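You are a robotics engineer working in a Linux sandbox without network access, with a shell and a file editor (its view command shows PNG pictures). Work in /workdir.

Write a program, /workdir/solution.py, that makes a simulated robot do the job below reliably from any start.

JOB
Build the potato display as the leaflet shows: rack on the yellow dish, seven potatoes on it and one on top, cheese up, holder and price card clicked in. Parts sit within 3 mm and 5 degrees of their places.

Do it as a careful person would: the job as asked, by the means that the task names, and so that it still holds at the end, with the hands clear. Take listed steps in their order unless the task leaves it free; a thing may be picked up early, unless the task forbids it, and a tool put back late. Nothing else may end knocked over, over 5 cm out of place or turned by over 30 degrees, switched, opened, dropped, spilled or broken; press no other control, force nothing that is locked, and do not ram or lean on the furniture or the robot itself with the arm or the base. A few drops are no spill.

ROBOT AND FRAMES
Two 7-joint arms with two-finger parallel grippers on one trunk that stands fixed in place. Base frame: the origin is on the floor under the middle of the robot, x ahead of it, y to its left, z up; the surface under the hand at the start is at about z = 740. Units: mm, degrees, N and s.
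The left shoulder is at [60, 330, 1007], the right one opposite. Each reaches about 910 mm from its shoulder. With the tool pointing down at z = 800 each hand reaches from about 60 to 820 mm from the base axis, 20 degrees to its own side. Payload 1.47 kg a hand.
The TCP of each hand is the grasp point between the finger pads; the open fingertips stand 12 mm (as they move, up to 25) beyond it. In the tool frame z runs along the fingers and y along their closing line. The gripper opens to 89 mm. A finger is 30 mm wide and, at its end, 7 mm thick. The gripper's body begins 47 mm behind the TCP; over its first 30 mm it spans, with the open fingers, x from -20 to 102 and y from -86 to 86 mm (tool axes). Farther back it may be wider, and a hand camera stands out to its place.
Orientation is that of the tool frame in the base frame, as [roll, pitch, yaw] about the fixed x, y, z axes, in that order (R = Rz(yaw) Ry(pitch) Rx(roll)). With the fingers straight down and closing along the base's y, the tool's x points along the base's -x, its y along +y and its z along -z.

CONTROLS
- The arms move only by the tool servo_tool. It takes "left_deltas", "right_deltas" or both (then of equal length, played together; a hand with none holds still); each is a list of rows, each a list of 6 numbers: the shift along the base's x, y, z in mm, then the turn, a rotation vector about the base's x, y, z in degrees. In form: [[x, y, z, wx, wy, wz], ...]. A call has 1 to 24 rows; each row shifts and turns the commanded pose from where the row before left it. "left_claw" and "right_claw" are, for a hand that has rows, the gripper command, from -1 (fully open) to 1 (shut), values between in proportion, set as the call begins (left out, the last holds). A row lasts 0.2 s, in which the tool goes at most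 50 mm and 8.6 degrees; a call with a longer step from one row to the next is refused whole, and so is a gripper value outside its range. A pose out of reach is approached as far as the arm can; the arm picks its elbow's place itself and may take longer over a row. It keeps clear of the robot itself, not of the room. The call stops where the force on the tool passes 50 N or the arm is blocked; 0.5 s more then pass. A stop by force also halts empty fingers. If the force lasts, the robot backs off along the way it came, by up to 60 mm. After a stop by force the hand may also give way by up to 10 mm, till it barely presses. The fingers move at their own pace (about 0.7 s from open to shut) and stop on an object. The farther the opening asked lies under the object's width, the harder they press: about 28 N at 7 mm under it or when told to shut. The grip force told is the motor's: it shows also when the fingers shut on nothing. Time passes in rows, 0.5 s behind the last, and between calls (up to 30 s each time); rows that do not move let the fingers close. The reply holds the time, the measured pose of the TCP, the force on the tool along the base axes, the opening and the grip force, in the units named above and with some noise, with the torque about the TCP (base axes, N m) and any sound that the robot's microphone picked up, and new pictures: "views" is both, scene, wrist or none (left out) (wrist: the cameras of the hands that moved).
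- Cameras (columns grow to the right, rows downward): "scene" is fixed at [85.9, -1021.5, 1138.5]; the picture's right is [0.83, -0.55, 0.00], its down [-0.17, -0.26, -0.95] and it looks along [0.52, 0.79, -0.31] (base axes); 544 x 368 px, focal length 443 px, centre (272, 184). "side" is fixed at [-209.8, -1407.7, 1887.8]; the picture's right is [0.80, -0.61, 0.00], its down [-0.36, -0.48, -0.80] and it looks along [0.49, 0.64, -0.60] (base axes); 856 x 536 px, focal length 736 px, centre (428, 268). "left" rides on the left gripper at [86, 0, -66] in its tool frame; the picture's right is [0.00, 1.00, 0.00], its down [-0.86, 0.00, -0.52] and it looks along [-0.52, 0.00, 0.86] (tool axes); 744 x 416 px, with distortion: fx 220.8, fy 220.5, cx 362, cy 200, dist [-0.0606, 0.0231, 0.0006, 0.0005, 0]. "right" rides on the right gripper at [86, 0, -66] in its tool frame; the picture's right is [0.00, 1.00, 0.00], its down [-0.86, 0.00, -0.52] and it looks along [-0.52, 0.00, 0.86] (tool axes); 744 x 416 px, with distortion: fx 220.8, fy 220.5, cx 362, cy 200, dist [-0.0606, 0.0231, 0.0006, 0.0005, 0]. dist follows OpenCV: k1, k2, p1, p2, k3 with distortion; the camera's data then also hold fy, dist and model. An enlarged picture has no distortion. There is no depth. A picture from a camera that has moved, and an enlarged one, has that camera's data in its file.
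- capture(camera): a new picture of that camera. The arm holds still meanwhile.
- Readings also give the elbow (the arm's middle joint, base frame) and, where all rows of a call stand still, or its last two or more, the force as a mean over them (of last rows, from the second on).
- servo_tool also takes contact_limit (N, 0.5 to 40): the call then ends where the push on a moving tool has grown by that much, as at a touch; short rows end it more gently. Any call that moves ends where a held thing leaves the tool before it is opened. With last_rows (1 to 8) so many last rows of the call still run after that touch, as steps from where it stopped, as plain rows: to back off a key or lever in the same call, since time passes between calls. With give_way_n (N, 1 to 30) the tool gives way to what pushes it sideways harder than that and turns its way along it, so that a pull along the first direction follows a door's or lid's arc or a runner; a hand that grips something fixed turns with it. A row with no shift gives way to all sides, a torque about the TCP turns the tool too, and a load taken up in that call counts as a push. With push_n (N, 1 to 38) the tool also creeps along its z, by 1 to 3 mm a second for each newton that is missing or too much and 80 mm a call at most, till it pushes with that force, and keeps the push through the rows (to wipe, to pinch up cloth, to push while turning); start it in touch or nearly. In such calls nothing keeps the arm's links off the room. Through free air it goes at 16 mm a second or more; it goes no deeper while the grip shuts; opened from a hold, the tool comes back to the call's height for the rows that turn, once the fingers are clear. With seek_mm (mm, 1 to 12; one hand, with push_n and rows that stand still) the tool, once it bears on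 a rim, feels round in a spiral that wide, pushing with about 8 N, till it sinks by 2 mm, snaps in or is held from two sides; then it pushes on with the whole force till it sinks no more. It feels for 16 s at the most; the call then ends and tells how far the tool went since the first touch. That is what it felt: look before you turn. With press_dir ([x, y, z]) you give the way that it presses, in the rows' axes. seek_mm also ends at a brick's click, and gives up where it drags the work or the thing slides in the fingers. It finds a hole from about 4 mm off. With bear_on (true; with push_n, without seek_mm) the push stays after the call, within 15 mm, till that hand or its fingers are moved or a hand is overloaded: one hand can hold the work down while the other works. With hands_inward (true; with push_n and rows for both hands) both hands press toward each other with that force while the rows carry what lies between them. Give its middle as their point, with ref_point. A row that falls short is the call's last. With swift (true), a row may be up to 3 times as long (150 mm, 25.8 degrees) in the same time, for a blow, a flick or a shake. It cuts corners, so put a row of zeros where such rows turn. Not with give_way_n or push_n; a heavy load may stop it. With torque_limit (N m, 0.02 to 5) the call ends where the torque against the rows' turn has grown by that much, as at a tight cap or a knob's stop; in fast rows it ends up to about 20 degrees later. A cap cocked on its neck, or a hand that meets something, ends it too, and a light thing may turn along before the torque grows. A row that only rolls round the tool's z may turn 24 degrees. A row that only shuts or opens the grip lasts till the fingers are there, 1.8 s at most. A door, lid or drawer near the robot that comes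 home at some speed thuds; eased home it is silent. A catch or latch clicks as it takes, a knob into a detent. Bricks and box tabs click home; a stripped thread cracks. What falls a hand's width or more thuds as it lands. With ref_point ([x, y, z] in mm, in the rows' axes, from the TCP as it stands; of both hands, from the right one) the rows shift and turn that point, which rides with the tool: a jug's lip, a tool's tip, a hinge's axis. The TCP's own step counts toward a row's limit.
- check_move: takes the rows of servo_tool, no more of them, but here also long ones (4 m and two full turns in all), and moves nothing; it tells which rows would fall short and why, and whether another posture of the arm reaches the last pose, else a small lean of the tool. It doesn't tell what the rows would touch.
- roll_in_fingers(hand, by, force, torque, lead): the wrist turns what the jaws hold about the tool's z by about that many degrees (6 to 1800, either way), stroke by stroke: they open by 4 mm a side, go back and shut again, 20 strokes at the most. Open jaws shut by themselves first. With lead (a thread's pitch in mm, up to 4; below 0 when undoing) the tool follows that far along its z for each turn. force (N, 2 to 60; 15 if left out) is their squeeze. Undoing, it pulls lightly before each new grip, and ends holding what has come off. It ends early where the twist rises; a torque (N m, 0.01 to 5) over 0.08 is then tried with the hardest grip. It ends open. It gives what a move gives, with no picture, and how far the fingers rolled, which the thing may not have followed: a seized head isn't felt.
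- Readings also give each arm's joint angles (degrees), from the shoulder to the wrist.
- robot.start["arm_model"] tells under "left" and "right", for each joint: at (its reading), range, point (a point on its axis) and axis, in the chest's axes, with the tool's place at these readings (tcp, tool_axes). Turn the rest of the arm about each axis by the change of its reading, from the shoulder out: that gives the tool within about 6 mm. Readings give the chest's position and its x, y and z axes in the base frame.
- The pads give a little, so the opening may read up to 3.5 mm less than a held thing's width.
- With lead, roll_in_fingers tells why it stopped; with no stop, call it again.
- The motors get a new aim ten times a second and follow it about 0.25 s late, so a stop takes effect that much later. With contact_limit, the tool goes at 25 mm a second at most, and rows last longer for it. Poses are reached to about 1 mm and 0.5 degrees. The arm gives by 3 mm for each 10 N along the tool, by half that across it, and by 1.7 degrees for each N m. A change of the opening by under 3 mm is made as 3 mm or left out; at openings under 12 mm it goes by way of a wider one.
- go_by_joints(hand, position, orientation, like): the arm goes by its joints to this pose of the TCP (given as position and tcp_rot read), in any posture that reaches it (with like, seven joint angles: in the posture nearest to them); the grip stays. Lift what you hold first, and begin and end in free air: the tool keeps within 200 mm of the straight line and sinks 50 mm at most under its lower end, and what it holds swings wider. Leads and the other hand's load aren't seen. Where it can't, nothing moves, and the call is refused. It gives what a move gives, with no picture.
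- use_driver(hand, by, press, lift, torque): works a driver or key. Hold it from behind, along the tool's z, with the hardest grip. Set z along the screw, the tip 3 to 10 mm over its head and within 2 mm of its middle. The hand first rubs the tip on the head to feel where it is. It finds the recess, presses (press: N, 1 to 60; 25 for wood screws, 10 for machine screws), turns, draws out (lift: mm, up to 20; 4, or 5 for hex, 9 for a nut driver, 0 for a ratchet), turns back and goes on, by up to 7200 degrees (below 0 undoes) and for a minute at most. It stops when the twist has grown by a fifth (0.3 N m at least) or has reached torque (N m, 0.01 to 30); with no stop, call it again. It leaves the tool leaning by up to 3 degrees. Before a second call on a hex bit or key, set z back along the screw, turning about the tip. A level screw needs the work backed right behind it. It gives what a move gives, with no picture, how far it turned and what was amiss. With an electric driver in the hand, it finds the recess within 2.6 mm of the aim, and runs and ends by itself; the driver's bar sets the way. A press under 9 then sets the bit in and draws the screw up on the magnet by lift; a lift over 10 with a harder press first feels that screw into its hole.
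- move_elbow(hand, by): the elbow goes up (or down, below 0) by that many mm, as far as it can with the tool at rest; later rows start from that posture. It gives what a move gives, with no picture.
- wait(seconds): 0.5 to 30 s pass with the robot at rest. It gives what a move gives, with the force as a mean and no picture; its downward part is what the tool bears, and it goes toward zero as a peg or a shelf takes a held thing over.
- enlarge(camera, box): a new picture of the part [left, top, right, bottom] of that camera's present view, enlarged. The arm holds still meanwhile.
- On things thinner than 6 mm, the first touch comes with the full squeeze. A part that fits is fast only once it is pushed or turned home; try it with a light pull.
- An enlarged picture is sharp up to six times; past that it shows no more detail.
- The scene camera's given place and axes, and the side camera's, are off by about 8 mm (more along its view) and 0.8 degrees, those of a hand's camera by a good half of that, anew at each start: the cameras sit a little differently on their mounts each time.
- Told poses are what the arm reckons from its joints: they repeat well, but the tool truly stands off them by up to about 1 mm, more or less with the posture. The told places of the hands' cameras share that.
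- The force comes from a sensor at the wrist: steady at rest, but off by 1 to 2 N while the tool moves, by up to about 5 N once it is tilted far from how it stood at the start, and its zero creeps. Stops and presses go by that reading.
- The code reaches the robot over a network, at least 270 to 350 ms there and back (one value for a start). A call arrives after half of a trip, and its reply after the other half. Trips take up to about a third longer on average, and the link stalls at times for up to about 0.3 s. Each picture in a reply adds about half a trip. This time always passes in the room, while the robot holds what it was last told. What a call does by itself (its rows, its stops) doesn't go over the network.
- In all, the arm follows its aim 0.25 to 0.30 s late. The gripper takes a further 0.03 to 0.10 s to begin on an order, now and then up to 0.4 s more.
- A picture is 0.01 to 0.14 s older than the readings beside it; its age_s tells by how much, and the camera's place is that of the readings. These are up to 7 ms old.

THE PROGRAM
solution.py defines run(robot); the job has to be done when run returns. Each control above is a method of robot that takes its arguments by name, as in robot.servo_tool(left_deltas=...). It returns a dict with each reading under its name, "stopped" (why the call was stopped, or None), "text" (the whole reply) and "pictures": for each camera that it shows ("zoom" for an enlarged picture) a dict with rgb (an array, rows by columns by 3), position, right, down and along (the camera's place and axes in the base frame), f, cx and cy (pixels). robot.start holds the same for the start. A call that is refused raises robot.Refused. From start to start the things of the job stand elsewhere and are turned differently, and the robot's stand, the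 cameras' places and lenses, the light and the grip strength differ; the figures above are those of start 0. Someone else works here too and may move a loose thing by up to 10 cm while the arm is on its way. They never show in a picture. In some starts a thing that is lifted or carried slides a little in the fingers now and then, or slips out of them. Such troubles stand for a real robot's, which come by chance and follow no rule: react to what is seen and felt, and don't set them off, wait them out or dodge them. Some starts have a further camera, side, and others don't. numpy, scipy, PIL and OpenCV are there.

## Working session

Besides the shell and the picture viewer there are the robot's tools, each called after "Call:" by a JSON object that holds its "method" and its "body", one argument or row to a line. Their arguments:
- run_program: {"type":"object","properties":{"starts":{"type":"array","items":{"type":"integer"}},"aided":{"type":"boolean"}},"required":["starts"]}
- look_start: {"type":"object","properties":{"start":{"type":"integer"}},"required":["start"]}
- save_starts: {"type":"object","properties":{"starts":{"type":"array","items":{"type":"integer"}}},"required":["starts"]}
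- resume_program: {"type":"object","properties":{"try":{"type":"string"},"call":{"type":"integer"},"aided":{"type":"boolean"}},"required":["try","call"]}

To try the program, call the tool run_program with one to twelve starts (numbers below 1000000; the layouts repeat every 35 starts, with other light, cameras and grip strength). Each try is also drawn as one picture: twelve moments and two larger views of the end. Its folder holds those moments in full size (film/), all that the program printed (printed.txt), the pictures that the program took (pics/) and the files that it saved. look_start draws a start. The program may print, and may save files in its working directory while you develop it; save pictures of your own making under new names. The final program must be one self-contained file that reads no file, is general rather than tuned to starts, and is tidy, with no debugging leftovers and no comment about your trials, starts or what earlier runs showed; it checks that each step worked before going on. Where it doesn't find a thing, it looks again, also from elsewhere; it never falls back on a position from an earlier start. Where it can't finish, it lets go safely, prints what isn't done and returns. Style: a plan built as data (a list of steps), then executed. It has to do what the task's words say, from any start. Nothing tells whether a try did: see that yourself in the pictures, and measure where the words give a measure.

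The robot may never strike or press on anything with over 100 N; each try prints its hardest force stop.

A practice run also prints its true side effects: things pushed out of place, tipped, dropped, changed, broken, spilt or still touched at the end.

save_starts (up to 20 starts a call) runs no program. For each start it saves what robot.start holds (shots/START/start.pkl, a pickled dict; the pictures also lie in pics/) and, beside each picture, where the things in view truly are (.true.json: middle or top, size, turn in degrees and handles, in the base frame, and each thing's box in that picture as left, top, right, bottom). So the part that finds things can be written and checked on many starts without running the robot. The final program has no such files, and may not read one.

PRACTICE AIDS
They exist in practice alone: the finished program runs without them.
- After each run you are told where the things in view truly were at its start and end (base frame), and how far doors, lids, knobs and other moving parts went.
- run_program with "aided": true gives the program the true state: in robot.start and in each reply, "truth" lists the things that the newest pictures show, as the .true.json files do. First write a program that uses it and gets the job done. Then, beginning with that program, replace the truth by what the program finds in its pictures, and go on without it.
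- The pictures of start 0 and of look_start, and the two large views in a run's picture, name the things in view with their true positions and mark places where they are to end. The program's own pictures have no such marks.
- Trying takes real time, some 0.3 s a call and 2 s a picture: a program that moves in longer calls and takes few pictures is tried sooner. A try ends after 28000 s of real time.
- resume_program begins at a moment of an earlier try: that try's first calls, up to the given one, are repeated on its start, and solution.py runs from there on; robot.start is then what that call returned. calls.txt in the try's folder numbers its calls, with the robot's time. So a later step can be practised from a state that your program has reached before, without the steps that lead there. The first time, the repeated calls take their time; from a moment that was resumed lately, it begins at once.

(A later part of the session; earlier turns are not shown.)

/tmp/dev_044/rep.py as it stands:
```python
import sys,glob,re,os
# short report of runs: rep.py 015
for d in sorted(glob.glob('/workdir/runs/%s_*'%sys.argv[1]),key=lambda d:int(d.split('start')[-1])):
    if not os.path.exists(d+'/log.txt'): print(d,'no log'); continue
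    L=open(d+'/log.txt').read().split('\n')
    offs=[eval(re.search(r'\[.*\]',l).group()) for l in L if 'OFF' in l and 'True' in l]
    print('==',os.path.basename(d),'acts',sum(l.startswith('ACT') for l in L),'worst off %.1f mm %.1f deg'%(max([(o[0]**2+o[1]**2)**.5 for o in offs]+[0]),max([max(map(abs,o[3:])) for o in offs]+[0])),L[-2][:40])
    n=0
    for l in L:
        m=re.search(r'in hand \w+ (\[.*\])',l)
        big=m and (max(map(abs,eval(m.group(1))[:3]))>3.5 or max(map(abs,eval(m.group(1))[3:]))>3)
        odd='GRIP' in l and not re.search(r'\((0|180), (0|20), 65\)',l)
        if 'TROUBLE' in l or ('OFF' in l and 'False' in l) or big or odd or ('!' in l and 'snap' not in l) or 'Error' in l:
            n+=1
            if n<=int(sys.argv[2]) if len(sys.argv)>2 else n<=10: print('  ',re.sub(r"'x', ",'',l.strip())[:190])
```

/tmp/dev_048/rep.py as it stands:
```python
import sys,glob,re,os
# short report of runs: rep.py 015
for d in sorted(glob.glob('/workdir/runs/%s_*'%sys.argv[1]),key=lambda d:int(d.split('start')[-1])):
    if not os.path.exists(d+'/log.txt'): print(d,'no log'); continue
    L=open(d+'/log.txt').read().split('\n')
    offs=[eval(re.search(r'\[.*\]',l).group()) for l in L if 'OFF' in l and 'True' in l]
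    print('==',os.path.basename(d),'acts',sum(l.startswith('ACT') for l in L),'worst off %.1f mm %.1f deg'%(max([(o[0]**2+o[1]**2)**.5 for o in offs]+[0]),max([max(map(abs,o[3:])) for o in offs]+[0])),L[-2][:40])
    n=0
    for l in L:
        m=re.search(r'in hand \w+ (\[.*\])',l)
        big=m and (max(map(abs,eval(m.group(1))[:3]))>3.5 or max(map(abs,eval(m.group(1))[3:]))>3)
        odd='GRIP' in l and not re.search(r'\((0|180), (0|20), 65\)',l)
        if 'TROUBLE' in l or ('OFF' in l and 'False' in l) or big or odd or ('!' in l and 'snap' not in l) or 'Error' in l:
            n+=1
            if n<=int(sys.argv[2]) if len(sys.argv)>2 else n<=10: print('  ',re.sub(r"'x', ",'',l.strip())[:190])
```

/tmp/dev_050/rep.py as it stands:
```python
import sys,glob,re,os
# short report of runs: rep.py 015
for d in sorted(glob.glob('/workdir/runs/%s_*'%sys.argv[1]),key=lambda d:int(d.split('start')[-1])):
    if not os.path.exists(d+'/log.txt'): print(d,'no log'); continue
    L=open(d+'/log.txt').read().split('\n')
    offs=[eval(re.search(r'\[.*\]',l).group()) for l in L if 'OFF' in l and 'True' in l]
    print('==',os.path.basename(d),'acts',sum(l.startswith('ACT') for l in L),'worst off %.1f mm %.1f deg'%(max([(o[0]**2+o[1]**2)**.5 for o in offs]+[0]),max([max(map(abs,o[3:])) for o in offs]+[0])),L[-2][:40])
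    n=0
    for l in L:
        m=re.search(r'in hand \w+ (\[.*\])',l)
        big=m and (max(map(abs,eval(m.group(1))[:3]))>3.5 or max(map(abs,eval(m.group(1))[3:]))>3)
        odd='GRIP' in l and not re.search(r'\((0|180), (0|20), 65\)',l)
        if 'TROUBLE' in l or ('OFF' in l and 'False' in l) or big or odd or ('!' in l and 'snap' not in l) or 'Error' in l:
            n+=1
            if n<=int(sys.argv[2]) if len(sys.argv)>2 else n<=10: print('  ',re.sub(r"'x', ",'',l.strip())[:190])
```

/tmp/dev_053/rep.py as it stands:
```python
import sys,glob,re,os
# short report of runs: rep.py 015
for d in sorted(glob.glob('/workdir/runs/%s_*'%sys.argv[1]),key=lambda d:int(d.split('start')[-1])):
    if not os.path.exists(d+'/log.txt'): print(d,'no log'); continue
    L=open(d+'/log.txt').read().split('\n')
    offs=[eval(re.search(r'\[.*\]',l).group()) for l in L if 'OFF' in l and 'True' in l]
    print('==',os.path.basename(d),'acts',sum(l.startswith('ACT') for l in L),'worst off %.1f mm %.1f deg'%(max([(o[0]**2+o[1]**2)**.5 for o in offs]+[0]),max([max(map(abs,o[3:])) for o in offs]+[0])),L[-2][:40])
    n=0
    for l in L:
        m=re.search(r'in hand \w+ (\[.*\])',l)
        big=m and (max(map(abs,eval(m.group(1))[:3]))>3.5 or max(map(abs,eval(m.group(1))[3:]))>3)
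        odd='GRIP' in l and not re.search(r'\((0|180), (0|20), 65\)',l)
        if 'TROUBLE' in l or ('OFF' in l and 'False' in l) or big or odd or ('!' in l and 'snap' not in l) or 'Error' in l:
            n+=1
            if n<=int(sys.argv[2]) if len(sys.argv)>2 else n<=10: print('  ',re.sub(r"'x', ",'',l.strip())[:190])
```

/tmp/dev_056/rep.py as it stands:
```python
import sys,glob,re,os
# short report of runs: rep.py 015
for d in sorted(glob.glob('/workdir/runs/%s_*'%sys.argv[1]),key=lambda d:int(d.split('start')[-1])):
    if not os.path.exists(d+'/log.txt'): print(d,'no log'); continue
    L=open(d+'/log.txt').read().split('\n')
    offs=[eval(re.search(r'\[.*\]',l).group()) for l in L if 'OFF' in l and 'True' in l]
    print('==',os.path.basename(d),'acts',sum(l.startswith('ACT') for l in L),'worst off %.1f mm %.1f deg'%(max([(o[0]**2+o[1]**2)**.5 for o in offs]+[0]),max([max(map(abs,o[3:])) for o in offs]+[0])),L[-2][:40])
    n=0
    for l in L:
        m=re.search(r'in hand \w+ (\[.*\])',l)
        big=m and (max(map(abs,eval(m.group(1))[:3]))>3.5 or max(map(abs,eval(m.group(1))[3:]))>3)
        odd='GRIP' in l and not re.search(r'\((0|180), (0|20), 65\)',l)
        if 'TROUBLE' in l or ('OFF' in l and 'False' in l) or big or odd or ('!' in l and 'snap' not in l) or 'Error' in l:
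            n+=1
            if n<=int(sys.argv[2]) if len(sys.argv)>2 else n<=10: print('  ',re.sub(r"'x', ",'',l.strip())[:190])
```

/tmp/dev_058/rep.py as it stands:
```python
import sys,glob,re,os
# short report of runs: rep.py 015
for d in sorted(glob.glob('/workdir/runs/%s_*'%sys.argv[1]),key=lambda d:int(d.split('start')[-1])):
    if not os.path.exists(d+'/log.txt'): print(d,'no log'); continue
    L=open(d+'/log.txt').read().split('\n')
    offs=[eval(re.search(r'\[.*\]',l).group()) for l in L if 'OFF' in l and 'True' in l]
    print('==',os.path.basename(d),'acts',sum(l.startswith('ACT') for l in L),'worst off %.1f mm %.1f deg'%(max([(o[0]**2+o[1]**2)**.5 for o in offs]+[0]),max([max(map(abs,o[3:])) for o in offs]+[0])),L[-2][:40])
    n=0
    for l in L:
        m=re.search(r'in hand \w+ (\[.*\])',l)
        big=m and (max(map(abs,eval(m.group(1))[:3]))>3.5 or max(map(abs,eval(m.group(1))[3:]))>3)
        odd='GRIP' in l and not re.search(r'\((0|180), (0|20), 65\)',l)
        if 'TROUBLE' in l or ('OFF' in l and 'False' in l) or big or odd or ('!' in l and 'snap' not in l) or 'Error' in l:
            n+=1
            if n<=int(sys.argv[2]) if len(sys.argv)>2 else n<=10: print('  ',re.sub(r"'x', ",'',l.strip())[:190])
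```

Call:
{"method": "run_program", "body": {
  "starts": [271,282,283,284,285,286,287,288,289,290,291,292],
  "aided": true
}}

```text
start 271: the program ran to its end; ended at 1346 s after 879 calls; force stops 0; side effects: none; picture: runs/060_start271/film.png
truly, at the start (base frame, mm): square yellow dish middle [656.0, -66.0, 776.0], turned -80.0 degrees; potato rack middle [598.0, -410.0, 765.0], turned -26.0 degrees; cheese potato middle [488.0, 178.0, 764.0], turned -179.0 degrees; cheese potato middle [491.0, 264.0, 764.0], turned 174.0 degrees; cheese potato middle [492.0, 346.0, 764.0], turned -1.0 degrees; cheese potato middle [586.0, 174.0, 764.0], turned 178.0 degrees; cheese potato middle [587.0, 257.0, 764.0], turned -6.0 degrees; cheese potato middle [592.0, 346.0, 764.0], turned -177.0 degrees; cheese potato middle [681.0, 167.0, 764.0], turned 2.0 degrees; cheese potato middle [687.0, 256.0, 764.0], turned 176.0 degrees; card holder middle [879.0, -319.0, 811.0], turned -63.0 degrees; cheese potato price card middle [932.0, -421.0, 781.0], turned -63.0 degrees; dark baking tray middle [588.0, 258.0, 746.0], turned -92.0 degrees; uncapped kale pouch middle [607.0, 500.0, 806.0], turned -87.0 degrees; uncapped kale pouch middle [677.0, 500.0, 806.0], turned -92.0 degrees; uncapped kale pouch middle [747.0, 500.0, 806.0], turned -89.0 degrees
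truly, at the end (base frame, mm): square yellow dish middle [656.0, -67.0, 776.0], turned -80.0 degrees; potato rack middle [655.0, -67.0, 820.0], turned -80.0 degrees; cheese potato middle [730.0, -101.0, 835.0], turned -80.0 degrees; cheese potato middle [667.0, -143.0, 835.0], turned -80.0 degrees; cheese potato middle [593.0, -127.0, 835.0], turned -80.0 degrees; cheese potato middle [713.0, -7.0, 835.0], turned -80.0 degrees; cheese potato middle [653.0, -67.0, 835.0], turned -80.0 degrees; cheese potato middle [653.0, -66.0, 874.0], turned -80.0 degrees; cheese potato middle [640.0, 9.0, 835.0], turned -80.0 degrees; cheese potato middle [576.0, -31.0, 835.0], turned -80.0 degrees; card holder middle [761.0, -47.0, 881.0], turned -80.0 degrees; cheese potato price card middle [761.0, -46.0, 969.0], turned -79.0 degrees; uncapped kale pouch middle [607.0, 500.0, 806.0], turned -87.0 degrees; dark baking tray middle [588.0, 258.0, 746.0], turned -92.0 degrees; uncapped kale pouch middle [677.0, 500.0, 806.0], turned -92.0 degrees; uncapped carrot pouch middle [607.0, 620.0, 806.0], turned -93.0 degrees
truly, parts that move: pizza box inner wall turns from 90 (shut) to 0 (open) degrees: 0 at the start, 0 to 0 on the way, 0 at the end; pizza box wall top turns from 90 (shut) to 0 (open) degrees: -0 at the start, -0 to -0 on the way, -0 at the end; pizza box front wall turns from 90 (shut) to 0 (open) degrees: -0 at the start, -0 to -0 on the way, -0 at the end; pizza box left front ear turns from 90 (shut) to 0 (open) degrees: -0 at the start, -0 to -0 on the way, -0 at the end
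The potato display is built.

start 282: the program ran to its end; ended at 1179 s after 772 calls; force stops 0; side effects: none; picture: runs/060_start282/film.png
truly, at the start (base frame, mm): square yellow dish middle [684.0, -232.0, 776.0], turned -93.0 degrees; potato rack middle [586.0, -554.0, 765.0], turned 159.0 degrees; cheese potato middle [521.0, -10.0, 764.0], turned -178.0 degrees; cheese potato middle [523.0, 76.0, 764.0], turned 175.0 degrees; cheese potato middle [522.0, 159.0, 764.0], turned 0.0 degrees; cheese potato middle [620.0, -11.0, 764.0], turned 179.0 degrees; cheese potato middle [619.0, 72.0, 764.0], turned -5.0 degrees; cheese potato middle [622.0, 161.0, 764.0], turned -176.0 degrees; cheese potato middle [716.0, -16.0, 764.0], turned 3.0 degrees; cheese potato middle [719.0, 73.0, 764.0], turned 177.0 degrees; card holder middle [857.0, -487.0, 811.0], turned -102.0 degrees; cheese potato price card middle [834.0, -599.0, 781.0], turned -102.0 degrees; uncapped kale pouch middle [607.0, 350.0, 806.0], turned -87.0 degrees; dark baking tray middle [620.0, 73.0, 746.0], turned -91.0 degrees; uncapped kale pouch middle [677.0, 350.0, 806.0], turned -92.0 degrees; uncapped carrot pouch middle [607.0, 470.0, 806.0], turned -93.0 degrees
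truly, at the end (base frame, mm): square yellow dish middle [683.0, -238.0, 776.0], turned -95.0 degrees; potato rack middle [683.0, -238.0, 820.0], turned -95.0 degrees; cheese potato middle [747.0, -291.0, 835.0], turned -95.0 degrees; cheese potato middle [755.0, -195.0, 835.0], turned -95.0 degrees; cheese potato middle [681.0, -237.0, 835.0], turned -95.0 degrees; cheese potato middle [676.0, -314.0, 835.0], turned -95.0 degrees; cheese potato middle [688.0, -160.0, 835.0], turned -95.0 degrees; cheese potato middle [616.0, -184.0, 835.0], turned -95.0 degrees; cheese potato middle [608.0, -280.0, 835.0], turned -94.0 degrees; cheese potato middle [681.0, -237.0, 874.0], turned -94.0 degrees; card holder middle [790.0, -247.0, 881.0], turned -95.0 degrees; cheese potato price card middle [790.0, -248.0, 969.0], turned -94.0 degrees; uncapped kale pouch middle [607.0, 350.0, 806.0], turned -87.0 degrees; uncapped carrot pouch middle [607.0, 470.0, 806.0], turned -93.0 degrees; uncapped kale pouch middle [677.0, 350.0, 806.0], turned -92.0 degrees; uncapped carrot pouch middle [677.0, 470.0, 806.0], turned -88.0 degrees
truly, parts that move: pizza box inner wall turns from 90 (shut) to 0 (open) degrees: 0 at the start, 0 to 0 on the way, 0 at the end; pizza box wall top turns from 90 (shut) to 0 (open) degrees: -0 at the start, -0 to -0 on the way, -0 at the end; pizza box left front ear turns from 90 (shut) to 0 (open) degrees: -0 at the start, -0 to -0 on the way, -0 at the end
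price card clicked in: the right hand was stopped
The potato display is built.

start 283: the program ran to its end; ended at 1170 s after 764 calls; force stops 0; side effects: none; picture: runs/060_start283/film.png
truly, at the start (base frame, mm): square yellow dish middle [627.0, -177.0, 776.0], turned -91.0 degrees; potato rack middle [605.0, -517.0, 765.0], turned -112.0 degrees; cheese potato middle [484.0, 57.0, 764.0], turned -177.0 degrees; cheese potato middle [484.0, 142.0, 764.0], turned 176.0 degrees; cheese potato middle [481.0, 225.0, 764.0], turned 1.0 degrees; cheese potato middle [582.0, 57.0, 764.0], turned -180.0 degrees; cheese potato middle [579.0, 140.0, 764.0], turned -4.0 degrees; cheese potato middle [581.0, 229.0, 764.0], turned -175.0 degrees; cheese potato middle [678.0, 54.0, 764.0], turned 4.0 degrees; cheese potato middle [680.0, 143.0, 764.0], turned 178.0 degrees; card holder middle [873.0, -411.0, 811.0], turned -104.0 degrees; cheese potato price card middle [847.0, -523.0, 781.0], turned -104.0 degrees; dark baking tray middle [580.0, 141.0, 746.0], turned -90.0 degrees; uncapped kale pouch middle [607.0, 400.0, 806.0], turned -87.0 degrees; uncapped kale pouch middle [677.0, 400.0, 806.0], turned -92.0 degrees; uncapped carrot pouch middle [607.0, 520.0, 806.0], turned -93.0 degrees
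truly, at the end (base frame, mm): square yellow dish middle [627.0, -177.0, 776.0], turned -91.0 degrees; potato rack middle [626.0, -177.0, 820.0], turned -91.0 degrees; cheese potato middle [695.0, -224.0, 835.0], turned -91.0 degrees; cheese potato middle [695.0, -128.0, 835.0], turned -91.0 degrees; cheese potato middle [625.0, -176.0, 835.0], turned -91.0 degrees; cheese potato middle [624.0, -253.0, 835.0], turned -91.0 degrees; cheese potato middle [626.0, -99.0, 835.0], turned -91.0 degrees; cheese potato middle [555.0, -127.0, 835.0], turned -90.0 degrees; cheese potato middle [554.0, -224.0, 835.0], turned -91.0 degrees; cheese potato middle [625.0, -176.0, 874.0], turned -91.0 degrees; card holder middle [735.0, -178.0, 881.0], turned -90.0 degrees; cheese potato price card middle [735.0, -177.0, 969.0], turned -90.0 degrees; uncapped kale pouch middle [607.0, 400.0, 806.0], turned -87.0 degrees; uncapped carrot pouch middle [607.0, 520.0, 806.0], turned -93.0 degrees; uncapped kale pouch middle [677.0, 400.0, 806.0], turned -92.0 degrees; uncapped carrot pouch middle [677.0, 520.0, 806.0], turned -88.0 degrees
truly, parts that move: pizza box inner wall turns from 90 (shut) to 0 (open) degrees: 0 at the start, 0 to 0 on the way, 0 at the end; pizza box wall top turns from 90 (shut) to 0 (open) degrees: -0 at the start, -0 to -0 on the way, -0 at the end; pizza box front wall turns from 90 (shut) to 0 (open) degrees: -0 at the start, -0 to -0 on the way, -0 at the end; pizza box left front ear turns from 90 (shut) to 0 (open) degrees: -0 at the start, -0 to -0 on the way, -0 at the end
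The potato display is built.

start 284: the program ran to its end; ended at 1208 s after 838 calls; force stops 0; side effects: none; picture: runs/060_start284/film.png
truly, at the start (base frame, mm): square yellow dish middle [589.0, -199.0, 776.0], turned -87.0 degrees; potato rack middle [463.0, -529.0, 765.0], turned -51.0 degrees; cheese potato middle [509.0, 53.0, 764.0], turned -171.0 degrees; cheese potato middle [500.0, 138.0, 764.0], turned -178.0 degrees; cheese potato middle [488.0, 220.0, 764.0], turned 7.0 degrees; cheese potato middle [606.0, 64.0, 764.0], turned -174.0 degrees; cheese potato middle [595.0, 146.0, 764.0], turned 2.0 degrees; cheese potato middle [587.0, 235.0, 764.0], turned -169.0 degrees; cheese potato middle [702.0, 71.0, 764.0], turned 10.0 degrees; cheese potato middle [694.0, 160.0, 764.0], turned -176.0 degrees; card holder middle [832.0, -350.0, 811.0], turned -89.0 degrees; cheese potato price card middle [835.0, -465.0, 781.0], turned -89.0 degrees; dark baking tray middle [596.0, 147.0, 746.0], turned -84.0 degrees; uncapped kale pouch middle [557.0, 400.0, 806.0], turned -87.0 degrees; uncapped kale pouch middle [627.0, 400.0, 806.0], turned -92.0 degrees
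truly, at the end (base frame, mm): square yellow dish middle [589.0, -199.0, 776.0], turned -87.0 degrees; potato rack middle [589.0, -199.0, 820.0], turned -87.0 degrees; cheese potato middle [659.0, -243.0, 835.0], turned -87.0 degrees; cheese potato middle [655.0, -147.0, 835.0], turned -87.0 degrees; cheese potato middle [587.0, -198.0, 835.0], turned -87.0 degrees; cheese potato middle [591.0, -276.0, 835.0], turned -87.0 degrees; cheese potato middle [587.0, -199.0, 874.0], turned -87.0 degrees; cheese potato middle [520.0, -250.0, 835.0], turned -87.0 degrees; cheese potato middle [583.0, -122.0, 835.0], turned -87.0 degrees; cheese potato middle [516.0, -154.0, 835.0], turned -87.0 degrees; card holder middle [697.0, -194.0, 881.0], turned -87.0 degrees; cheese potato price card middle [698.0, -194.0, 969.0], turned -87.0 degrees; uncapped kale pouch middle [557.0, 400.0, 806.0], turned -87.0 degrees; uncapped carrot pouch middle [557.0, 520.0, 806.0], turned -93.0 degrees; uncapped kale pouch middle [627.0, 400.0, 806.0], turned -92.0 degrees; uncapped carrot pouch middle [627.0, 520.0, 806.0], turned -88.0 degrees
truly, parts that move: pizza box inner wall turns from 90 (shut) to 0 (open) degrees: 0 at the start, 0 to 0 on the way, 0 at the end
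left potato on the rack: the left hand was stopped
The potato display is built.

start 285: the program ran to its end; ended at 1116 s after 720 calls; force stops 0; side effects: none; picture: runs/060_start285/film.png
truly, at the start (base frame, mm): square yellow dish middle [607.0, -158.0, 776.0], turned -85.0 degrees; potato rack middle [537.0, -483.0, 765.0], turned 26.0 degrees; cheese potato middle [449.0, 87.0, 764.0], turned 177.0 degrees; cheese potato middle [457.0, 172.0, 764.0], turned 170.0 degrees; cheese potato middle [463.0, 255.0, 764.0], turned -5.0 degrees; cheese potato middle [546.0, 77.0, 764.0], turned 174.0 degrees; cheese potato middle [552.0, 160.0, 764.0], turned -10.0 degrees; cheese potato middle [563.0, 248.0, 764.0], turned 179.0 degrees; cheese potato middle [641.0, 64.0, 764.0], turned -2.0 degrees; cheese potato middle [652.0, 153.0, 764.0], turned 172.0 degrees; card holder middle [802.0, -420.0, 811.0], turned -65.0 degrees; cheese potato price card middle [850.0, -524.0, 781.0], turned -65.0 degrees; dark baking tray middle [553.0, 161.0, 746.0], turned -96.0 degrees; uncapped kale pouch middle [557.0, 400.0, 806.0], turned -87.0 degrees; uncapped kale pouch middle [627.0, 400.0, 806.0], turned -92.0 degrees; uncapped carrot pouch middle [557.0, 520.0, 806.0], turned -93.0 degrees
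truly, at the end (base frame, mm): square yellow dish middle [607.0, -158.0, 776.0], turned -85.0 degrees; potato rack middle [606.0, -159.0, 820.0], turned -85.0 degrees; cheese potato middle [678.0, -199.0, 835.0], turned -85.0 degrees; cheese potato middle [610.0, -234.0, 835.0], turned -85.0 degrees; cheese potato middle [539.0, -212.0, 835.0], turned -85.0 degrees; cheese potato middle [669.0, -103.0, 835.0], turned -85.0 degrees; cheese potato middle [604.0, -158.0, 835.0], turned -85.0 degrees; cheese potato middle [604.0, -158.0, 874.0], turned -85.0 degrees; cheese potato middle [597.0, -81.0, 835.0], turned -85.0 degrees; cheese potato middle [530.0, -116.0, 835.0], turned -85.0 degrees; card holder middle [714.0, -149.0, 881.0], turned -85.0 degrees; cheese potato price card middle [714.0, -149.0, 969.0], turned -85.0 degrees; uncapped kale pouch middle [557.0, 400.0, 806.0], turned -87.0 degrees; uncapped carrot pouch middle [557.0, 520.0, 806.0], turned -93.0 degrees; uncapped kale pouch middle [627.0, 400.0, 806.0], turned -92.0 degrees; uncapped carrot pouch middle [627.0, 520.0, 806.0], turned -88.0 degrees
truly, parts that move: pizza box left front ear turns from 90 (shut) to 0 (open) degrees: -0 at the start, -0 to -0 on the way, -0 at the end; pizza box inner wall turns from 90 (shut) to 0 (open) degrees: 0 at the start, 0 to 0 on the way, 0 at the end
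The potato display is built.

start 286: the program ran to its end; ended at 1208 s after 787 calls; force stops 0; side effects: none; picture: runs/060_start286/film.png
truly, at the start (base frame, mm): square yellow dish middle [555.0, -167.0, 776.0], turned 70.0 degrees; potato rack middle [568.0, -480.0, 765.0], turned -91.0 degrees; cheese potato middle [526.0, 79.0, 764.0], turned -175.0 degrees; cheese potato middle [523.0, 165.0, 764.0], turned 178.0 degrees; cheese potato middle [517.0, 248.0, 764.0], turned 3.0 degrees; cheese potato middle [624.0, 83.0, 764.0], turned -178.0 degrees; cheese potato middle [619.0, 166.0, 764.0], turned -2.0 degrees; cheese potato middle [617.0, 255.0, 764.0], turned -173.0 degrees; cheese potato middle [720.0, 84.0, 764.0], turned 6.0 degrees; cheese potato middle [719.0, 173.0, 764.0], turned -180.0 degrees; card holder middle [861.0, -382.0, 811.0], turned -85.0 degrees; cheese potato price card middle [872.0, -496.0, 781.0], turned -85.0 degrees; uncapped kale pouch middle [607.0, 400.0, 806.0], turned -87.0 degrees; dark baking tray middle [620.0, 168.0, 746.0], turned -88.0 degrees; uncapped kale pouch middle [677.0, 400.0, 806.0], turned -92.0 degrees; uncapped carrot pouch middle [607.0, 520.0, 806.0], turned -93.0 degrees
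truly, at the end (base frame, mm): square yellow dish middle [555.0, -167.0, 776.0], turned 70.0 degrees; potato rack middle [555.0, -166.0, 820.0], turned -110.0 degrees; cheese potato middle [603.0, -234.0, 835.0], turned -110.0 degrees; cheese potato middle [636.0, -143.0, 835.0], turned -110.0 degrees; cheese potato middle [552.0, -165.0, 835.0], turned -110.0 degrees; cheese potato middle [528.0, -237.0, 835.0], turned -110.0 degrees; cheese potato middle [580.0, -93.0, 835.0], turned -110.0 degrees; cheese potato middle [472.0, -186.0, 835.0], turned -110.0 degrees; cheese potato middle [554.0, -165.0, 874.0], turned -110.0 degrees; cheese potato middle [504.0, -97.0, 835.0], turned -110.0 degrees; card holder middle [656.0, -203.0, 881.0], turned -110.0 degrees; cheese potato price card middle [656.0, -204.0, 969.0], turned -110.0 degrees; uncapped kale pouch middle [607.0, 400.0, 806.0], turned -87.0 degrees; uncapped carrot pouch middle [607.0, 520.0, 806.0], turned -93.0 degrees; uncapped kale pouch middle [677.0, 400.0, 806.0], turned -92.0 degrees; uncapped carrot pouch middle [677.0, 520.0, 806.0], turned -88.0 degrees
truly, parts that move: pizza box inner wall turns from 90 (shut) to 0 (open) degrees: 0 at the start, 0 to 0 on the way, 0 at the end; pizza box wall top turns from 90 (shut) to 0 (open) degrees: -0 at the start, -0 to -0 on the way, -0 at the end; pizza box front wall turns from 90 (shut) to 0 (open) degrees: -0 at the start, -0 to -0 on the way, -0 at the end; pizza box left front ear turns from 90 (shut) to 0 (open) degrees: -0 at the start, -0 to -0 on the way, -0 at the end
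front right potato on the rack: the potato is not where it was
The potato display is built.

start 287: the program ran to its end; ended at 1182 s after 755 calls; force stops 0; side effects: none; picture: runs/060_start287/film.png
truly, at the start (base frame, mm): square yellow dish middle [626.0, -149.0, 776.0], turned -88.0 degrees; potato rack middle [486.0, -444.0, 765.0], turned -175.0 degrees; cheese potato middle [518.0, 94.0, 764.0], turned -176.0 degrees; cheese potato middle [517.0, 180.0, 764.0], turned 177.0 degrees; cheese potato middle [513.0, 263.0, 764.0], turned 2.0 degrees; cheese potato middle [616.0, 97.0, 764.0], turned -179.0 degrees; cheese potato middle [612.0, 179.0, 764.0], turned -3.0 degrees; cheese potato middle [612.0, 269.0, 764.0], turned -174.0 degrees; cheese potato middle [712.0, 95.0, 764.0], turned 5.0 degrees; cheese potato middle [712.0, 185.0, 764.0], turned 179.0 degrees; card holder middle [901.0, -319.0, 811.0], turned -123.0 degrees; cheese potato price card middle [840.0, -416.0, 781.0], turned -123.0 degrees; dark baking tray middle [613.0, 181.0, 746.0], turned -89.0 degrees; uncapped kale pouch middle [557.0, 450.0, 806.0], turned -87.0 degrees; uncapped kale pouch middle [627.0, 450.0, 806.0], turned -92.0 degrees
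truly, at the end (base frame, mm): square yellow dish middle [626.0, -149.0, 776.0], turned -88.0 degrees; potato rack middle [626.0, -149.0, 820.0], turned -88.0 degrees; cheese potato middle [696.0, -193.0, 835.0], turned -88.0 degrees; cheese potato middle [693.0, -98.0, 835.0], turned -89.0 degrees; cheese potato middle [624.0, -148.0, 835.0], turned -88.0 degrees; cheese potato middle [627.0, -225.0, 835.0], turned -88.0 degrees; cheese potato middle [623.0, -71.0, 835.0], turned -88.0 degrees; cheese potato middle [552.0, -101.0, 835.0], turned -88.0 degrees; cheese potato middle [556.0, -198.0, 835.0], turned -89.0 degrees; cheese potato middle [624.0, -148.0, 874.0], turned -89.0 degrees; card holder middle [734.0, -145.0, 881.0], turned -88.0 degrees; cheese potato price card middle [734.0, -145.0, 969.0], turned -88.0 degrees; uncapped kale pouch middle [557.0, 450.0, 806.0], turned -87.0 degrees; uncapped carrot pouch middle [557.0, 570.0, 806.0], turned -93.0 degrees; uncapped kale pouch middle [627.0, 450.0, 806.0], turned -92.0 degrees; uncapped carrot pouch middle [627.0, 570.0, 806.0], turned -88.0 degrees
truly, parts that move: pizza box inner wall turns from 90 (shut) to 0 (open) degrees: 0 at the start, 0 to 0 on the way, 0 at the end; pizza box wall top turns from 90 (shut) to 0 (open) degrees: -0 at the start, -0 to -0 on the way, -0 at the end; pizza box right front ear turns from 90 (shut) to 0 (open) degrees: -0 at the start, -0 to -0 on the way, -0 at the end
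The potato display is built.

start 288: the program ran to its end; ended at 1012 s after 686 calls; force stops 0; side effects: none; picture: runs/060_start288/film.png
truly, at the start (base frame, mm): square yellow dish middle [598.0, -212.0, 776.0], turned -90.0 degrees; potato rack middle [537.0, -542.0, 765.0], turned -104.0 degrees; cheese potato middle [443.0, 9.0, 764.0], turned -171.0 degrees; cheese potato middle [434.0, 94.0, 764.0], turned -178.0 degrees; cheese potato middle [422.0, 176.0, 764.0], turned 7.0 degrees; cheese potato middle [541.0, 20.0, 764.0], turned -174.0 degrees; cheese potato middle [529.0, 102.0, 764.0], turned 2.0 degrees; cheese potato middle [521.0, 191.0, 764.0], turned -169.0 degrees; cheese potato middle [636.0, 27.0, 764.0], turned 10.0 degrees; cheese potato middle [628.0, 116.0, 764.0], turned -176.0 degrees; card holder middle [792.0, -497.0, 811.0], turned -98.0 degrees; cheese potato price card middle [776.0, -611.0, 781.0], turned -98.0 degrees; dark baking tray middle [530.0, 103.0, 746.0], turned -84.0 degrees; uncapped kale pouch middle [557.0, 350.0, 806.0], turned -87.0 degrees; uncapped kale pouch middle [627.0, 350.0, 806.0], turned -92.0 degrees; uncapped carrot pouch middle [557.0, 470.0, 806.0], turned -93.0 degrees
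truly, at the end (base frame, mm): square yellow dish middle [598.0, -212.0, 776.0], turned -90.0 degrees; potato rack middle [598.0, -211.0, 820.0], turned -91.0 degrees; cheese potato middle [666.0, -260.0, 835.0], turned -91.0 degrees; cheese potato middle [667.0, -163.0, 835.0], turned -91.0 degrees; cheese potato middle [596.0, -211.0, 835.0], turned -91.0 degrees; cheese potato middle [596.0, -287.0, 835.0], turned -91.0 degrees; cheese potato middle [596.0, -133.0, 835.0], turned -90.0 degrees; cheese potato middle [527.0, -161.0, 835.0], turned -90.0 degrees; cheese potato middle [525.0, -258.0, 835.0], turned -91.0 degrees; cheese potato middle [596.0, -210.0, 874.0], turned -90.0 degrees; card holder middle [705.0, -212.0, 881.0], turned -91.0 degrees; cheese potato price card middle [705.0, -212.0, 969.0], turned -91.0 degrees; uncapped kale pouch middle [557.0, 350.0, 806.0], turned -87.0 degrees; uncapped carrot pouch middle [557.0, 470.0, 806.0], turned -93.0 degrees; uncapped kale pouch middle [627.0, 350.0, 806.0], turned -92.0 degrees; uncapped carrot pouch middle [627.0, 470.0, 806.0], turned -88.0 degrees
truly, parts that move: pizza box inner wall turns from 90 (shut) to 0 (open) degrees: 0 at the start, 0 to 0 on the way, 0 at the end; pizza box wall top turns from 90 (shut) to 0 (open) degrees: -0 at the start, -0 to -0 on the way, -0 at the end; pizza box front wall turns from 90 (shut) to 0 (open) degrees: -0 at the start, -0 to -0 on the way, -0 at the end; pizza box left front ear turns from 90 (shut) to 0 (open) degrees: -0 at the start, -0 to -0 on the way, -0 at the end
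The potato display is built.

start 289: the program ran to its end; ended at 1251 s after 809 calls; force stops 0; side effects: none; picture: runs/060_start289/film.png
truly, at the start (base frame, mm): square yellow dish middle [635.0, -116.0, 776.0], turned -91.0 degrees; potato rack middle [498.0, -452.0, 765.0], turned -87.0 degrees; cheese potato middle [522.0, 113.0, 764.0], turned -173.0 degrees; cheese potato middle [516.0, 198.0, 764.0], turned -180.0 degrees; cheese potato middle [508.0, 281.0, 764.0], turned 5.0 degrees; cheese potato middle [620.0, 120.0, 764.0], turned -176.0 degrees; cheese potato middle [612.0, 202.0, 764.0], turned 0.0 degrees; cheese potato middle [608.0, 291.0, 764.0], turned -171.0 degrees; cheese potato middle [716.0, 123.0, 764.0], turned 8.0 degrees; cheese potato middle [712.0, 212.0, 764.0], turned -178.0 degrees; card holder middle [745.0, -421.0, 811.0], turned -68.0 degrees; cheese potato price card middle [789.0, -527.0, 781.0], turned -68.0 degrees; uncapped kale pouch middle [557.0, 450.0, 806.0], turned -87.0 degrees; uncapped kale pouch middle [627.0, 450.0, 806.0], turned -92.0 degrees; dark baking tray middle [613.0, 204.0, 746.0], turned -86.0 degrees; uncapped kale pouch middle [697.0, 450.0, 806.0], turned -89.0 degrees
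truly, at the end (base frame, mm): square yellow dish middle [635.0, -116.0, 776.0], turned -91.0 degrees; potato rack middle [635.0, -115.0, 820.0], turned -91.0 degrees; cheese potato middle [564.0, -65.0, 835.0], turned -90.0 degrees; cheese potato middle [632.0, -113.0, 874.0], turned -91.0 degrees; cheese potato middle [704.0, -67.0, 835.0], turned -90.0 degrees; cheese potato middle [703.0, -163.0, 835.0], turned -91.0 degrees; cheese potato middle [633.0, -192.0, 835.0], turned -91.0 degrees; cheese potato middle [634.0, -36.0, 835.0], turned -91.0 degrees; cheese potato middle [633.0, -114.0, 835.0], turned -91.0 degrees; cheese potato middle [563.0, -162.0, 835.0], turned -91.0 degrees; card holder middle [743.0, -116.0, 881.0], turned -91.0 degrees; cheese potato price card middle [744.0, -116.0, 969.0], turned -91.0 degrees; uncapped kale pouch middle [557.0, 450.0, 806.0], turned -87.0 degrees; uncapped carrot pouch middle [557.0, 570.0, 806.0], turned -93.0 degrees; uncapped kale pouch middle [627.0, 450.0, 806.0], turned -92.0 degrees; uncapped carrot pouch middle [627.0, 570.0, 806.0], turned -88.0 degrees
truly, parts that move: pizza box inner wall turns from 90 (shut) to 0 (open) degrees: 0 at the start, 0 to 0 on the way, 0 at the end; pizza box wall top turns from 90 (shut) to 0 (open) degrees: -0 at the start, -0 to -0 on the way, -0 at the end; pizza box front wall turns from 90 (shut) to 0 (open) degrees: -0 at the start, -0 to -0 on the way, -0 at the end; pizza box left front ear turns from 90 (shut) to 0 (open) degrees: -0 at the start, -0 to -0 on the way, -0 at the end
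back right potato on the rack: the potato is not where it was
The potato display is built.

start 290: the program ran to its end; ended at 1240 s after 798 calls; force stops 0; side effects: none; picture: runs/060_start290/film.png
truly, at the start (base frame, mm): square yellow dish middle [636.0, -175.0, 776.0], turned -92.0 degrees; potato rack middle [581.0, -522.0, 765.0], turned 87.0 degrees; cheese potato middle [468.0, 82.0, 764.0], turned 177.0 degrees; cheese potato middle [478.0, 167.0, 764.0], turned 170.0 degrees; cheese potato middle [485.0, 250.0, 764.0], turned -5.0 degrees; cheese potato middle [565.0, 71.0, 764.0], turned 174.0 degrees; cheese potato middle [572.0, 153.0, 764.0], turned -10.0 degrees; cheese potato middle [584.0, 242.0, 764.0], turned 179.0 degrees; cheese potato middle [661.0, 57.0, 764.0], turned -2.0 degrees; cheese potato middle [672.0, 146.0, 764.0], turned 172.0 degrees; card holder middle [850.0, -399.0, 811.0], turned -109.0 degrees; cheese potato price card middle [814.0, -509.0, 781.0], turned -109.0 degrees; dark baking tray middle [574.0, 155.0, 746.0], turned -96.0 degrees; uncapped kale pouch middle [557.0, 400.0, 806.0], turned -87.0 degrees; uncapped kale pouch middle [627.0, 400.0, 806.0], turned -92.0 degrees
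truly, at the end (base frame, mm): square yellow dish middle [636.0, -175.0, 776.0], turned -92.0 degrees; potato rack middle [636.0, -175.0, 820.0], turned -92.0 degrees; cheese potato middle [702.0, -225.0, 835.0], turned -93.0 degrees; cheese potato middle [631.0, -250.0, 835.0], turned -92.0 degrees; cheese potato middle [562.0, -219.0, 835.0], turned -92.0 degrees; cheese potato middle [706.0, -129.0, 835.0], turned -92.0 degrees; cheese potato middle [635.0, -174.0, 835.0], turned -92.0 degrees; cheese potato middle [567.0, -123.0, 835.0], turned -93.0 degrees; cheese potato middle [638.0, -98.0, 835.0], turned -92.0 degrees; cheese potato middle [636.0, -174.0, 874.0], turned -92.0 degrees; card holder middle [744.0, -179.0, 881.0], turned -92.0 degrees; cheese potato price card middle [744.0, -179.0, 969.0], turned -92.0 degrees; uncapped kale pouch middle [557.0, 400.0, 806.0], turned -87.0 degrees; uncapped carrot pouch middle [557.0, 520.0, 806.0], turned -93.0 degrees; uncapped kale pouch middle [627.0, 400.0, 806.0], turned -92.0 degrees; uncapped carrot pouch middle [627.0, 520.0, 806.0], turned -88.0 degrees
truly, parts that move: pizza box inner wall turns from 90 (shut) to 0 (open) degrees: 0 at the start, 0 to 0 on the way, 0 at the end; pizza box left front ear turns from 90 (shut) to 0 (open) degrees: -0 at the start, -0 to -0 on the way, -0 at the end; pizza box wall top turns from 90 (shut) to 0 (open) degrees: -0 at the start, -0 to -0 on the way, -0 at the end; pizza box front wall turns from 90 (shut) to 0 (open) degrees: -0 at the start, -0 to -0 on the way, -0 at the end
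right potato on the rack: the potato is not where it was
front right potato on the rack: the left hand was stopped
The potato display is built.

start 291: the program ran to its end; ended at 1257 s after 790 calls; force stops 0; side effects: none; picture: runs/060_start291/film.png
truly, at the start (base frame, mm): square yellow dish middle [579.0, -114.0, 776.0], turned -85.0 degrees; potato rack middle [507.0, -452.0, 765.0], turned -56.0 degrees; cheese potato middle [507.0, 120.0, 764.0], turned -176.0 degrees; cheese potato middle [506.0, 206.0, 764.0], turned 177.0 degrees; cheese potato middle [503.0, 288.0, 764.0], turned 2.0 degrees; cheese potato middle [605.0, 121.0, 764.0], turned -179.0 degrees; cheese potato middle [602.0, 203.0, 764.0], turned -3.0 degrees; cheese potato middle [603.0, 293.0, 764.0], turned -174.0 degrees; cheese potato middle [701.0, 118.0, 764.0], turned 5.0 degrees; cheese potato middle [702.0, 208.0, 764.0], turned 179.0 degrees; card holder middle [823.0, -383.0, 811.0], turned -63.0 degrees; cheese potato price card middle [876.0, -485.0, 781.0], turned -63.0 degrees; dark baking tray middle [603.0, 205.0, 746.0], turned -89.0 degrees; uncapped kale pouch middle [557.0, 450.0, 806.0], turned -87.0 degrees; uncapped kale pouch middle [627.0, 450.0, 806.0], turned -92.0 degrees
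truly, at the end (base frame, mm): square yellow dish middle [488.0, -117.0, 776.0], turned -85.0 degrees; potato rack middle [488.0, -116.0, 820.0], turned -85.0 degrees; cheese potato middle [560.0, -158.0, 835.0], turned -86.0 degrees; cheese potato middle [552.0, -62.0, 835.0], turned -86.0 degrees; cheese potato middle [480.0, -40.0, 835.0], turned -86.0 degrees; cheese potato middle [493.0, -192.0, 835.0], turned -85.0 degrees; cheese potato middle [486.0, -116.0, 835.0], turned -85.0 degrees; cheese potato middle [413.0, -73.0, 835.0], turned -85.0 degrees; cheese potato middle [421.0, -170.0, 835.0], turned -86.0 degrees; cheese potato middle [487.0, -116.0, 874.0], turned -86.0 degrees; card holder middle [597.0, -108.0, 881.0], turned -85.0 degrees; cheese potato price card middle [598.0, -108.0, 969.0], turned -85.0 degrees; uncapped kale pouch middle [557.0, 450.0, 806.0], turned -87.0 degrees; uncapped carrot pouch middle [557.0, 570.0, 806.0], turned -93.0 degrees; uncapped kale pouch middle [627.0, 450.0, 806.0], turned -92.0 degrees; uncapped carrot pouch middle [627.0, 570.0, 806.0], turned -88.0 degrees
truly, parts that move: pizza box inner wall turns from 90 (shut) to 0 (open) degrees: 0 at the start, 0 to 0 on the way, 0 at the end; pizza box left front ear turns from 90 (shut) to 0 (open) degrees: -0 at the start, -0 to -0 on the way, -0 at the end
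potato on top: the left hand was stopped
The potato display is built.

start 292: the program ran to its end; ended at 1084 s after 724 calls; force stops 0; side effects: none; picture: runs/060_start292/film.png
truly, at the start (base frame, mm): square yellow dish middle [469.0, -177.0, 776.0], turned 8.0 degrees; potato rack middle [445.0, -517.0, 765.0], turned -108.0 degrees; cheese potato middle [520.0, 58.0, 764.0], turned -176.0 degrees; cheese potato middle [518.0, 144.0, 764.0], turned 177.0 degrees; cheese potato middle [514.0, 226.0, 764.0], turned 2.0 degrees; cheese potato middle [618.0, 60.0, 764.0], turned -179.0 degrees; cheese potato middle [614.0, 142.0, 764.0], turned -3.0 degrees; cheese potato middle [614.0, 232.0, 764.0], turned -174.0 degrees; cheese potato middle [714.0, 58.0, 764.0], turned 5.0 degrees; cheese potato middle [714.0, 148.0, 764.0], turned 179.0 degrees; card holder middle [751.0, -326.0, 811.0], turned -78.0 degrees; cheese potato price card middle [776.0, -438.0, 781.0], turned -78.0 degrees; dark baking tray middle [615.0, 144.0, 746.0], turned -89.0 degrees; uncapped kale pouch middle [557.0, 400.0, 806.0], turned -87.0 degrees
truly, at the end (base frame, mm): square yellow dish middle [469.0, -177.0, 776.0], turned 8.0 degrees; potato rack middle [469.0, -177.0, 820.0], turned -82.0 degrees; cheese potato middle [544.0, -214.0, 835.0], turned -83.0 degrees; cheese potato middle [530.0, -118.0, 835.0], turned -82.0 degrees; cheese potato middle [468.0, -176.0, 835.0], turned -82.0 degrees; cheese potato middle [478.0, -253.0, 835.0], turned -82.0 degrees; cheese potato middle [456.0, -100.0, 835.0], turned -82.0 degrees; cheese potato middle [391.0, -138.0, 835.0], turned -82.0 degrees; cheese potato middle [404.0, -233.0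, 835.0], turned -82.0 degrees; cheese potato middle [467.0, -175.0, 874.0], turned -82.0 degrees; card holder middle [576.0, -161.0, 881.0], turned -82.0 degrees; cheese potato price card middle [577.0, -160.0, 969.0], turned -82.0 degrees; uncapped kale pouch middle [557.0, 400.0, 806.0], turned -87.0 degrees; uncapped carrot pouch middle [557.0, 520.0, 806.0], turned -93.0 degrees; uncapped kale pouch middle [627.0, 400.0, 806.0], turned -92.0 degrees; uncapped carrot pouch middle [627.0, 520.0, 806.0], turned -88.0 degrees
truly, parts that move: pizza box inner wall turns from 90 (shut) to 0 (open) degrees: 0 at the start, 0 to 0 on the way, 0 at the end; pizza box wall top turns from 90 (shut) to 0 (open) degrees: -0 at the start, -0 to -0 on the way, -0 at the end; pizza box right front ear turns from 90 (shut) to 0 (open) degrees: -0 at the start, -0 to -0 on the way, -0 at the end; pizza box front wall turns from 90 (shut) to 0 (open) degrees: -0 at the start, -0 to -0 on the way, -0 at the end
The potato display is built.
```

```bash
cd /workdir/dev; cat /tmp/stress.log; wc -l /tmp/stress059.txt; python3 - <<'EOF'
import collections
S=collections.defaultdict(list)
for l in open('/tmp/stress059.txt'):
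    p=l.split()
    run,name,tag,pic,an=p[:5]; res=p[5:]
    bad = res[0] in('NONE','FLIP','EXC') or (res[0]!='same' and (float(res[0])>1.0 or float(res[1])>1.5))
    S[(name,tag)].append((bad,run,pic,an,res))
for k,A in sorted(S.items()):
    B=[a for a in A if a[0]]
    print(k,len(A),len(B),dict(collections.Counter(b[3] for b in B)))
    for b in B[:8]: print('      ',*b[1:])
EOF
python3 rep.py 060 | cut -c1-220 | head -80
```

```text
3195 /tmp/stress059.txt
('dish_still_at', 'setrack') 135 0 {}
('see_block', 'findblock') 180 6 {'dark0.7': 1, 'bright1.25': 1, 'cool': 1, 'warm': 2, 'blurnoise': 1}
       059_start250 029_findblock_rz dark0.7 ['2.34', '0.02']
       059_start250 029_findblock_rz bright1.25 ['2.62', '0.08']
       059_start250 029_findblock_rz cool ['2.30', '0.02']
       059_start270 115_findblock_rz warm ['1.05', '0.06']
       059_start272 028_findblock_rz warm ['1.13', '0.04']
       059_start272 116_findblock_rz blurnoise ['1.23', '0.04']
('see_card_at_bar', 'cardsits') 60 0 {}
('see_card_at_bar', 'lineupcard') 125 0 {}
('see_dish', 'finddish') 180 0 {}
('see_lying_rack', 'findlooserack') 65 0 {}
('see_outline', 'cardsits') 60 0 {}
('see_outline', 'lineupcard') 125 2 {'blurnoise': 2}
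       059_start271 133_lineupcard_lz blurnoise ['4.23', '0.03']
       059_start271 134_lineupcard_lz blurnoise ['4.37', '0.00']
('see_outline', 'lineupholder') 125 0 {}
('see_outline', 'takecard') 60 4 {'blurnoise': 3, 'bright1.25': 1}
       059_start266 127_takecard_rw blurnoise ['1.09', '0.24']
       059_start267 131_takecard_rw blurnoise ['1.23', '0.85']
       059_start270 125_takecard_rw bright1.25 ['1.55', '0.31']
       059_start271 131_takecard_rw blurnoise ['1.18', '0.44']
('see_outline', 'takeholder') 130 0 {}
('see_potato', 'calibrate') 180 1 {'bright1.25': 1}
       059_start281 005_calibrate_lz bright1.25 ['NONE']
('see_potato', 'fallenpotato') 5 1 {'dark0.7': 1}
       059_start267 112_fallenpotato_lz dark0.7 ['NONE']
('see_potato', 'fetchpotato') 180 0 {}
('see_potato', 'potatosits') 175 5 {'bright1.25': 3, 'dark0.7': 1, 'cool': 1}
       059_start250 038_potatosits_rz bright1.25 ['0.42', '1.62']
       059_start250 045_potatosits_rz bright1.25 ['NONE']
       059_start270 046_potatosits_rz dark0.7 ['NONE']
       059_start270 046_potatosits_rz bright1.25 ['NONE']
       059_start270 046_potatosits_rz cool ['NONE']
('see_potato', 'setpotato') 180 0 {}
('see_potato', 'takepotato') 175 0 {}
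('see_rack', 'holdersits') 60 0 {}
('see_rack', 'lineupholder') 65 0 {}
('see_rack', 'potatosits') 180 0 {}
('see_rack', 'racksits') 80 0 {}
('see_rack', 'setholder') 60 0 {}
('see_rack', 'setpotato') 180 0 {}
('see_rack', 'setrack') 180 2 {'dark0.7': 1, 'blurnoise': 1}
       059_start250 021_setrack_rw dark0.7 ['NONE']
       059_start250 021_setrack_rw blurnoise ['NONE']
('see_set_holder', 'holdersits') 60 0 {}
('see_standing_card', 'setcard') 60 2 {'warm': 2}
       059_start267 130_findblock_rz warm ['NONE']
       059_start281 127_findblock_rz warm ['NONE']
('see_standing_holder', 'drawblock') 70 0 {}
('see_standing_holder', 'setholder') 60 0 {}
== 060_start271 acts 22 worst off 1.4 mm 0.5 deg real 773 s
   OFF racksits [1.3, 0.3, 0.1, -0.2, -0.2, 0.1] False
   OFF racksits [-1.7, -0.7, 0.1, -0.2, -0.2, -0.1] False
   in hand holder [-0.0, -4.5, -0.1, -1.8, 0.0, 0.1]
== 060_start282 acts 20 worst off 1.1 mm 0.7 deg real 674 s
   in hand potato [1.7, -0.0, -1.5, -3.2, 1.5, -4.1]
   in hand potato [0.6, -0.4, -1.4, -5.6, 2.5, -8.2]
   in hand holder [0.1, -3.1, -4.5, -1.2, -0.3, -0.3]
   ! #651 setcard 991s r [746.0, -560.9, 999.2] [0.0, -0.4, 0.2] 0.0 [-44, 54, 23, 51, 37, 75, -94] stopped in row 6 (right hand): the held thing left the tool; the commanded pose is now the me
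   TROUBLE #651 ['setcard'] the right hand was stopped
   in hand card [-2.3, -0.0, -6.4, -0.0, 1.9, -0.0]
== 060_start283 acts 18 worst off 1.9 mm 0.5 deg real 675 s
   OFF racksits [-1.2, 0.1, -0.0, -0.2, -0.1, 0.1] False
== 060_start284 acts 20 worst off 0.9 mm 0.6 deg real 737 s
   OFF racksits [1.7, -0.6, 0.4, -0.1, -0.5, 0.2] False
   OFF racksits [-1.2, 0.6, 0.4, -0.0, -0.5, -0.2] False
   in hand potato [1.0, -0.0, -0.8, -2.6, 2.0, -3.1]
   ! #403 moveaside 578s l [505.9, 72.3, 859.8] [0.9, 0.1, -0.4] 38.8 [33, 16, -3, 116, 1, 49, 29] stopped in row 4 (left hand): the held thing left the tool; the commanded pose is now the meas
   TROUBLE #403 ['setpotato', 'fetchpotato', 'moveaside'] the left hand was stopped
   GRIP (703.5 72.1 784.3 yaw 10.3 tilt 0.2) left (0, 35, 65)
   GRIP (502.6 40.3 780.4 yaw -19.6 tilt 41.9) right (0, -10, 86)
== 060_start285 acts 17 worst off 2.3 mm 0.9 deg real 626 s
== 060_start286 acts 18 worst off 1.2 mm 0.5 deg real 704 s
   TROUBLE #447 ['setpotato', 'fetchpotato', 'takepotato'] the potato is not where it was
== 060_start287 acts 17 worst off 1.3 mm 0.6 deg real 649 s
   in hand holder [0.1, 1.5, -5.9, 1.2, 0.3, 0.4]
== 060_start288 acts 18 worst off 1.4 mm 0.6 deg real 564 s
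   OFF potatosits [-1.3, 0.7, 0.2, -0.1, -0.4, 0.3] False
   in hand holder [-0.4, 3.8, -2.7, 2.0, -0.1, 0.1]
== 060_start289 acts 18 worst off 1.5 mm 0.5 deg real 708 s
   TROUBLE #138 ['setpotato', 'fetchpotato', 'takepotato'] the potato is not where it was
   GRIP (531.5 142.5 783.0 yaw -170.2 tilt 0.6) right (270, 0, 82)
== 060_start290 acts 20 worst off 1.3 mm 0.7 deg real 703 s
   in hand rack [-0.7, 0.3, -4.0, -0.2, 0.6, 0.1]
   OFF racksits [-0.6, 1.0, 0.2, -0.1, -0.3, 0.1] False
   TROUBLE #251 ['setpotato', 'fetchpotato', 'takepotato'] the potato is not where it was
   ! #456 moveaside 721s l [485.0, 248.7, 860.7] [0.1, 0.3, 0.2] 38.8 [4, 2, 7, 134, -1, 44, 6] stopped in row 4 (left hand): the held thing left the tool; the commanded pose is now the measure
   TROUBLE #456 ['setpotato', 'fetchpotato', 'moveaside'] the left hand was stopped
== 060_start291 acts 18 worst off 1.8 mm 0.4 deg real 704 s
   in hand potato [0.3, -0.0, -0.7, -2.6, 1.6, -3.5]
   in hand potato [1.0, -0.0, -1.2, -2.6, 1.9, -3.6]
   in hand potato [1.0, -0.3, -1.4, -4.4, 2.1, -5.7]
   ! #610 moveaside 950s l [701.5, 207.0, 858.3] [0.2, 0.5, -0.4] 38.6 [3, 30, 9, 101, -16, 30, 22] stopped in row 4 (left hand): the held thing left the tool; the commanded pose is now the mea
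   TROUBLE #610 ['setpotato', 'fetchpotato', 'moveaside'] the left hand was stopped
   GRIP (720.5 255.5 771.9 yaw 153.5 tilt 72.9) left (0, -10, 86)
== 060_start292 acts 17 worst off 1.9 mm 0.6 deg real 615 s
```

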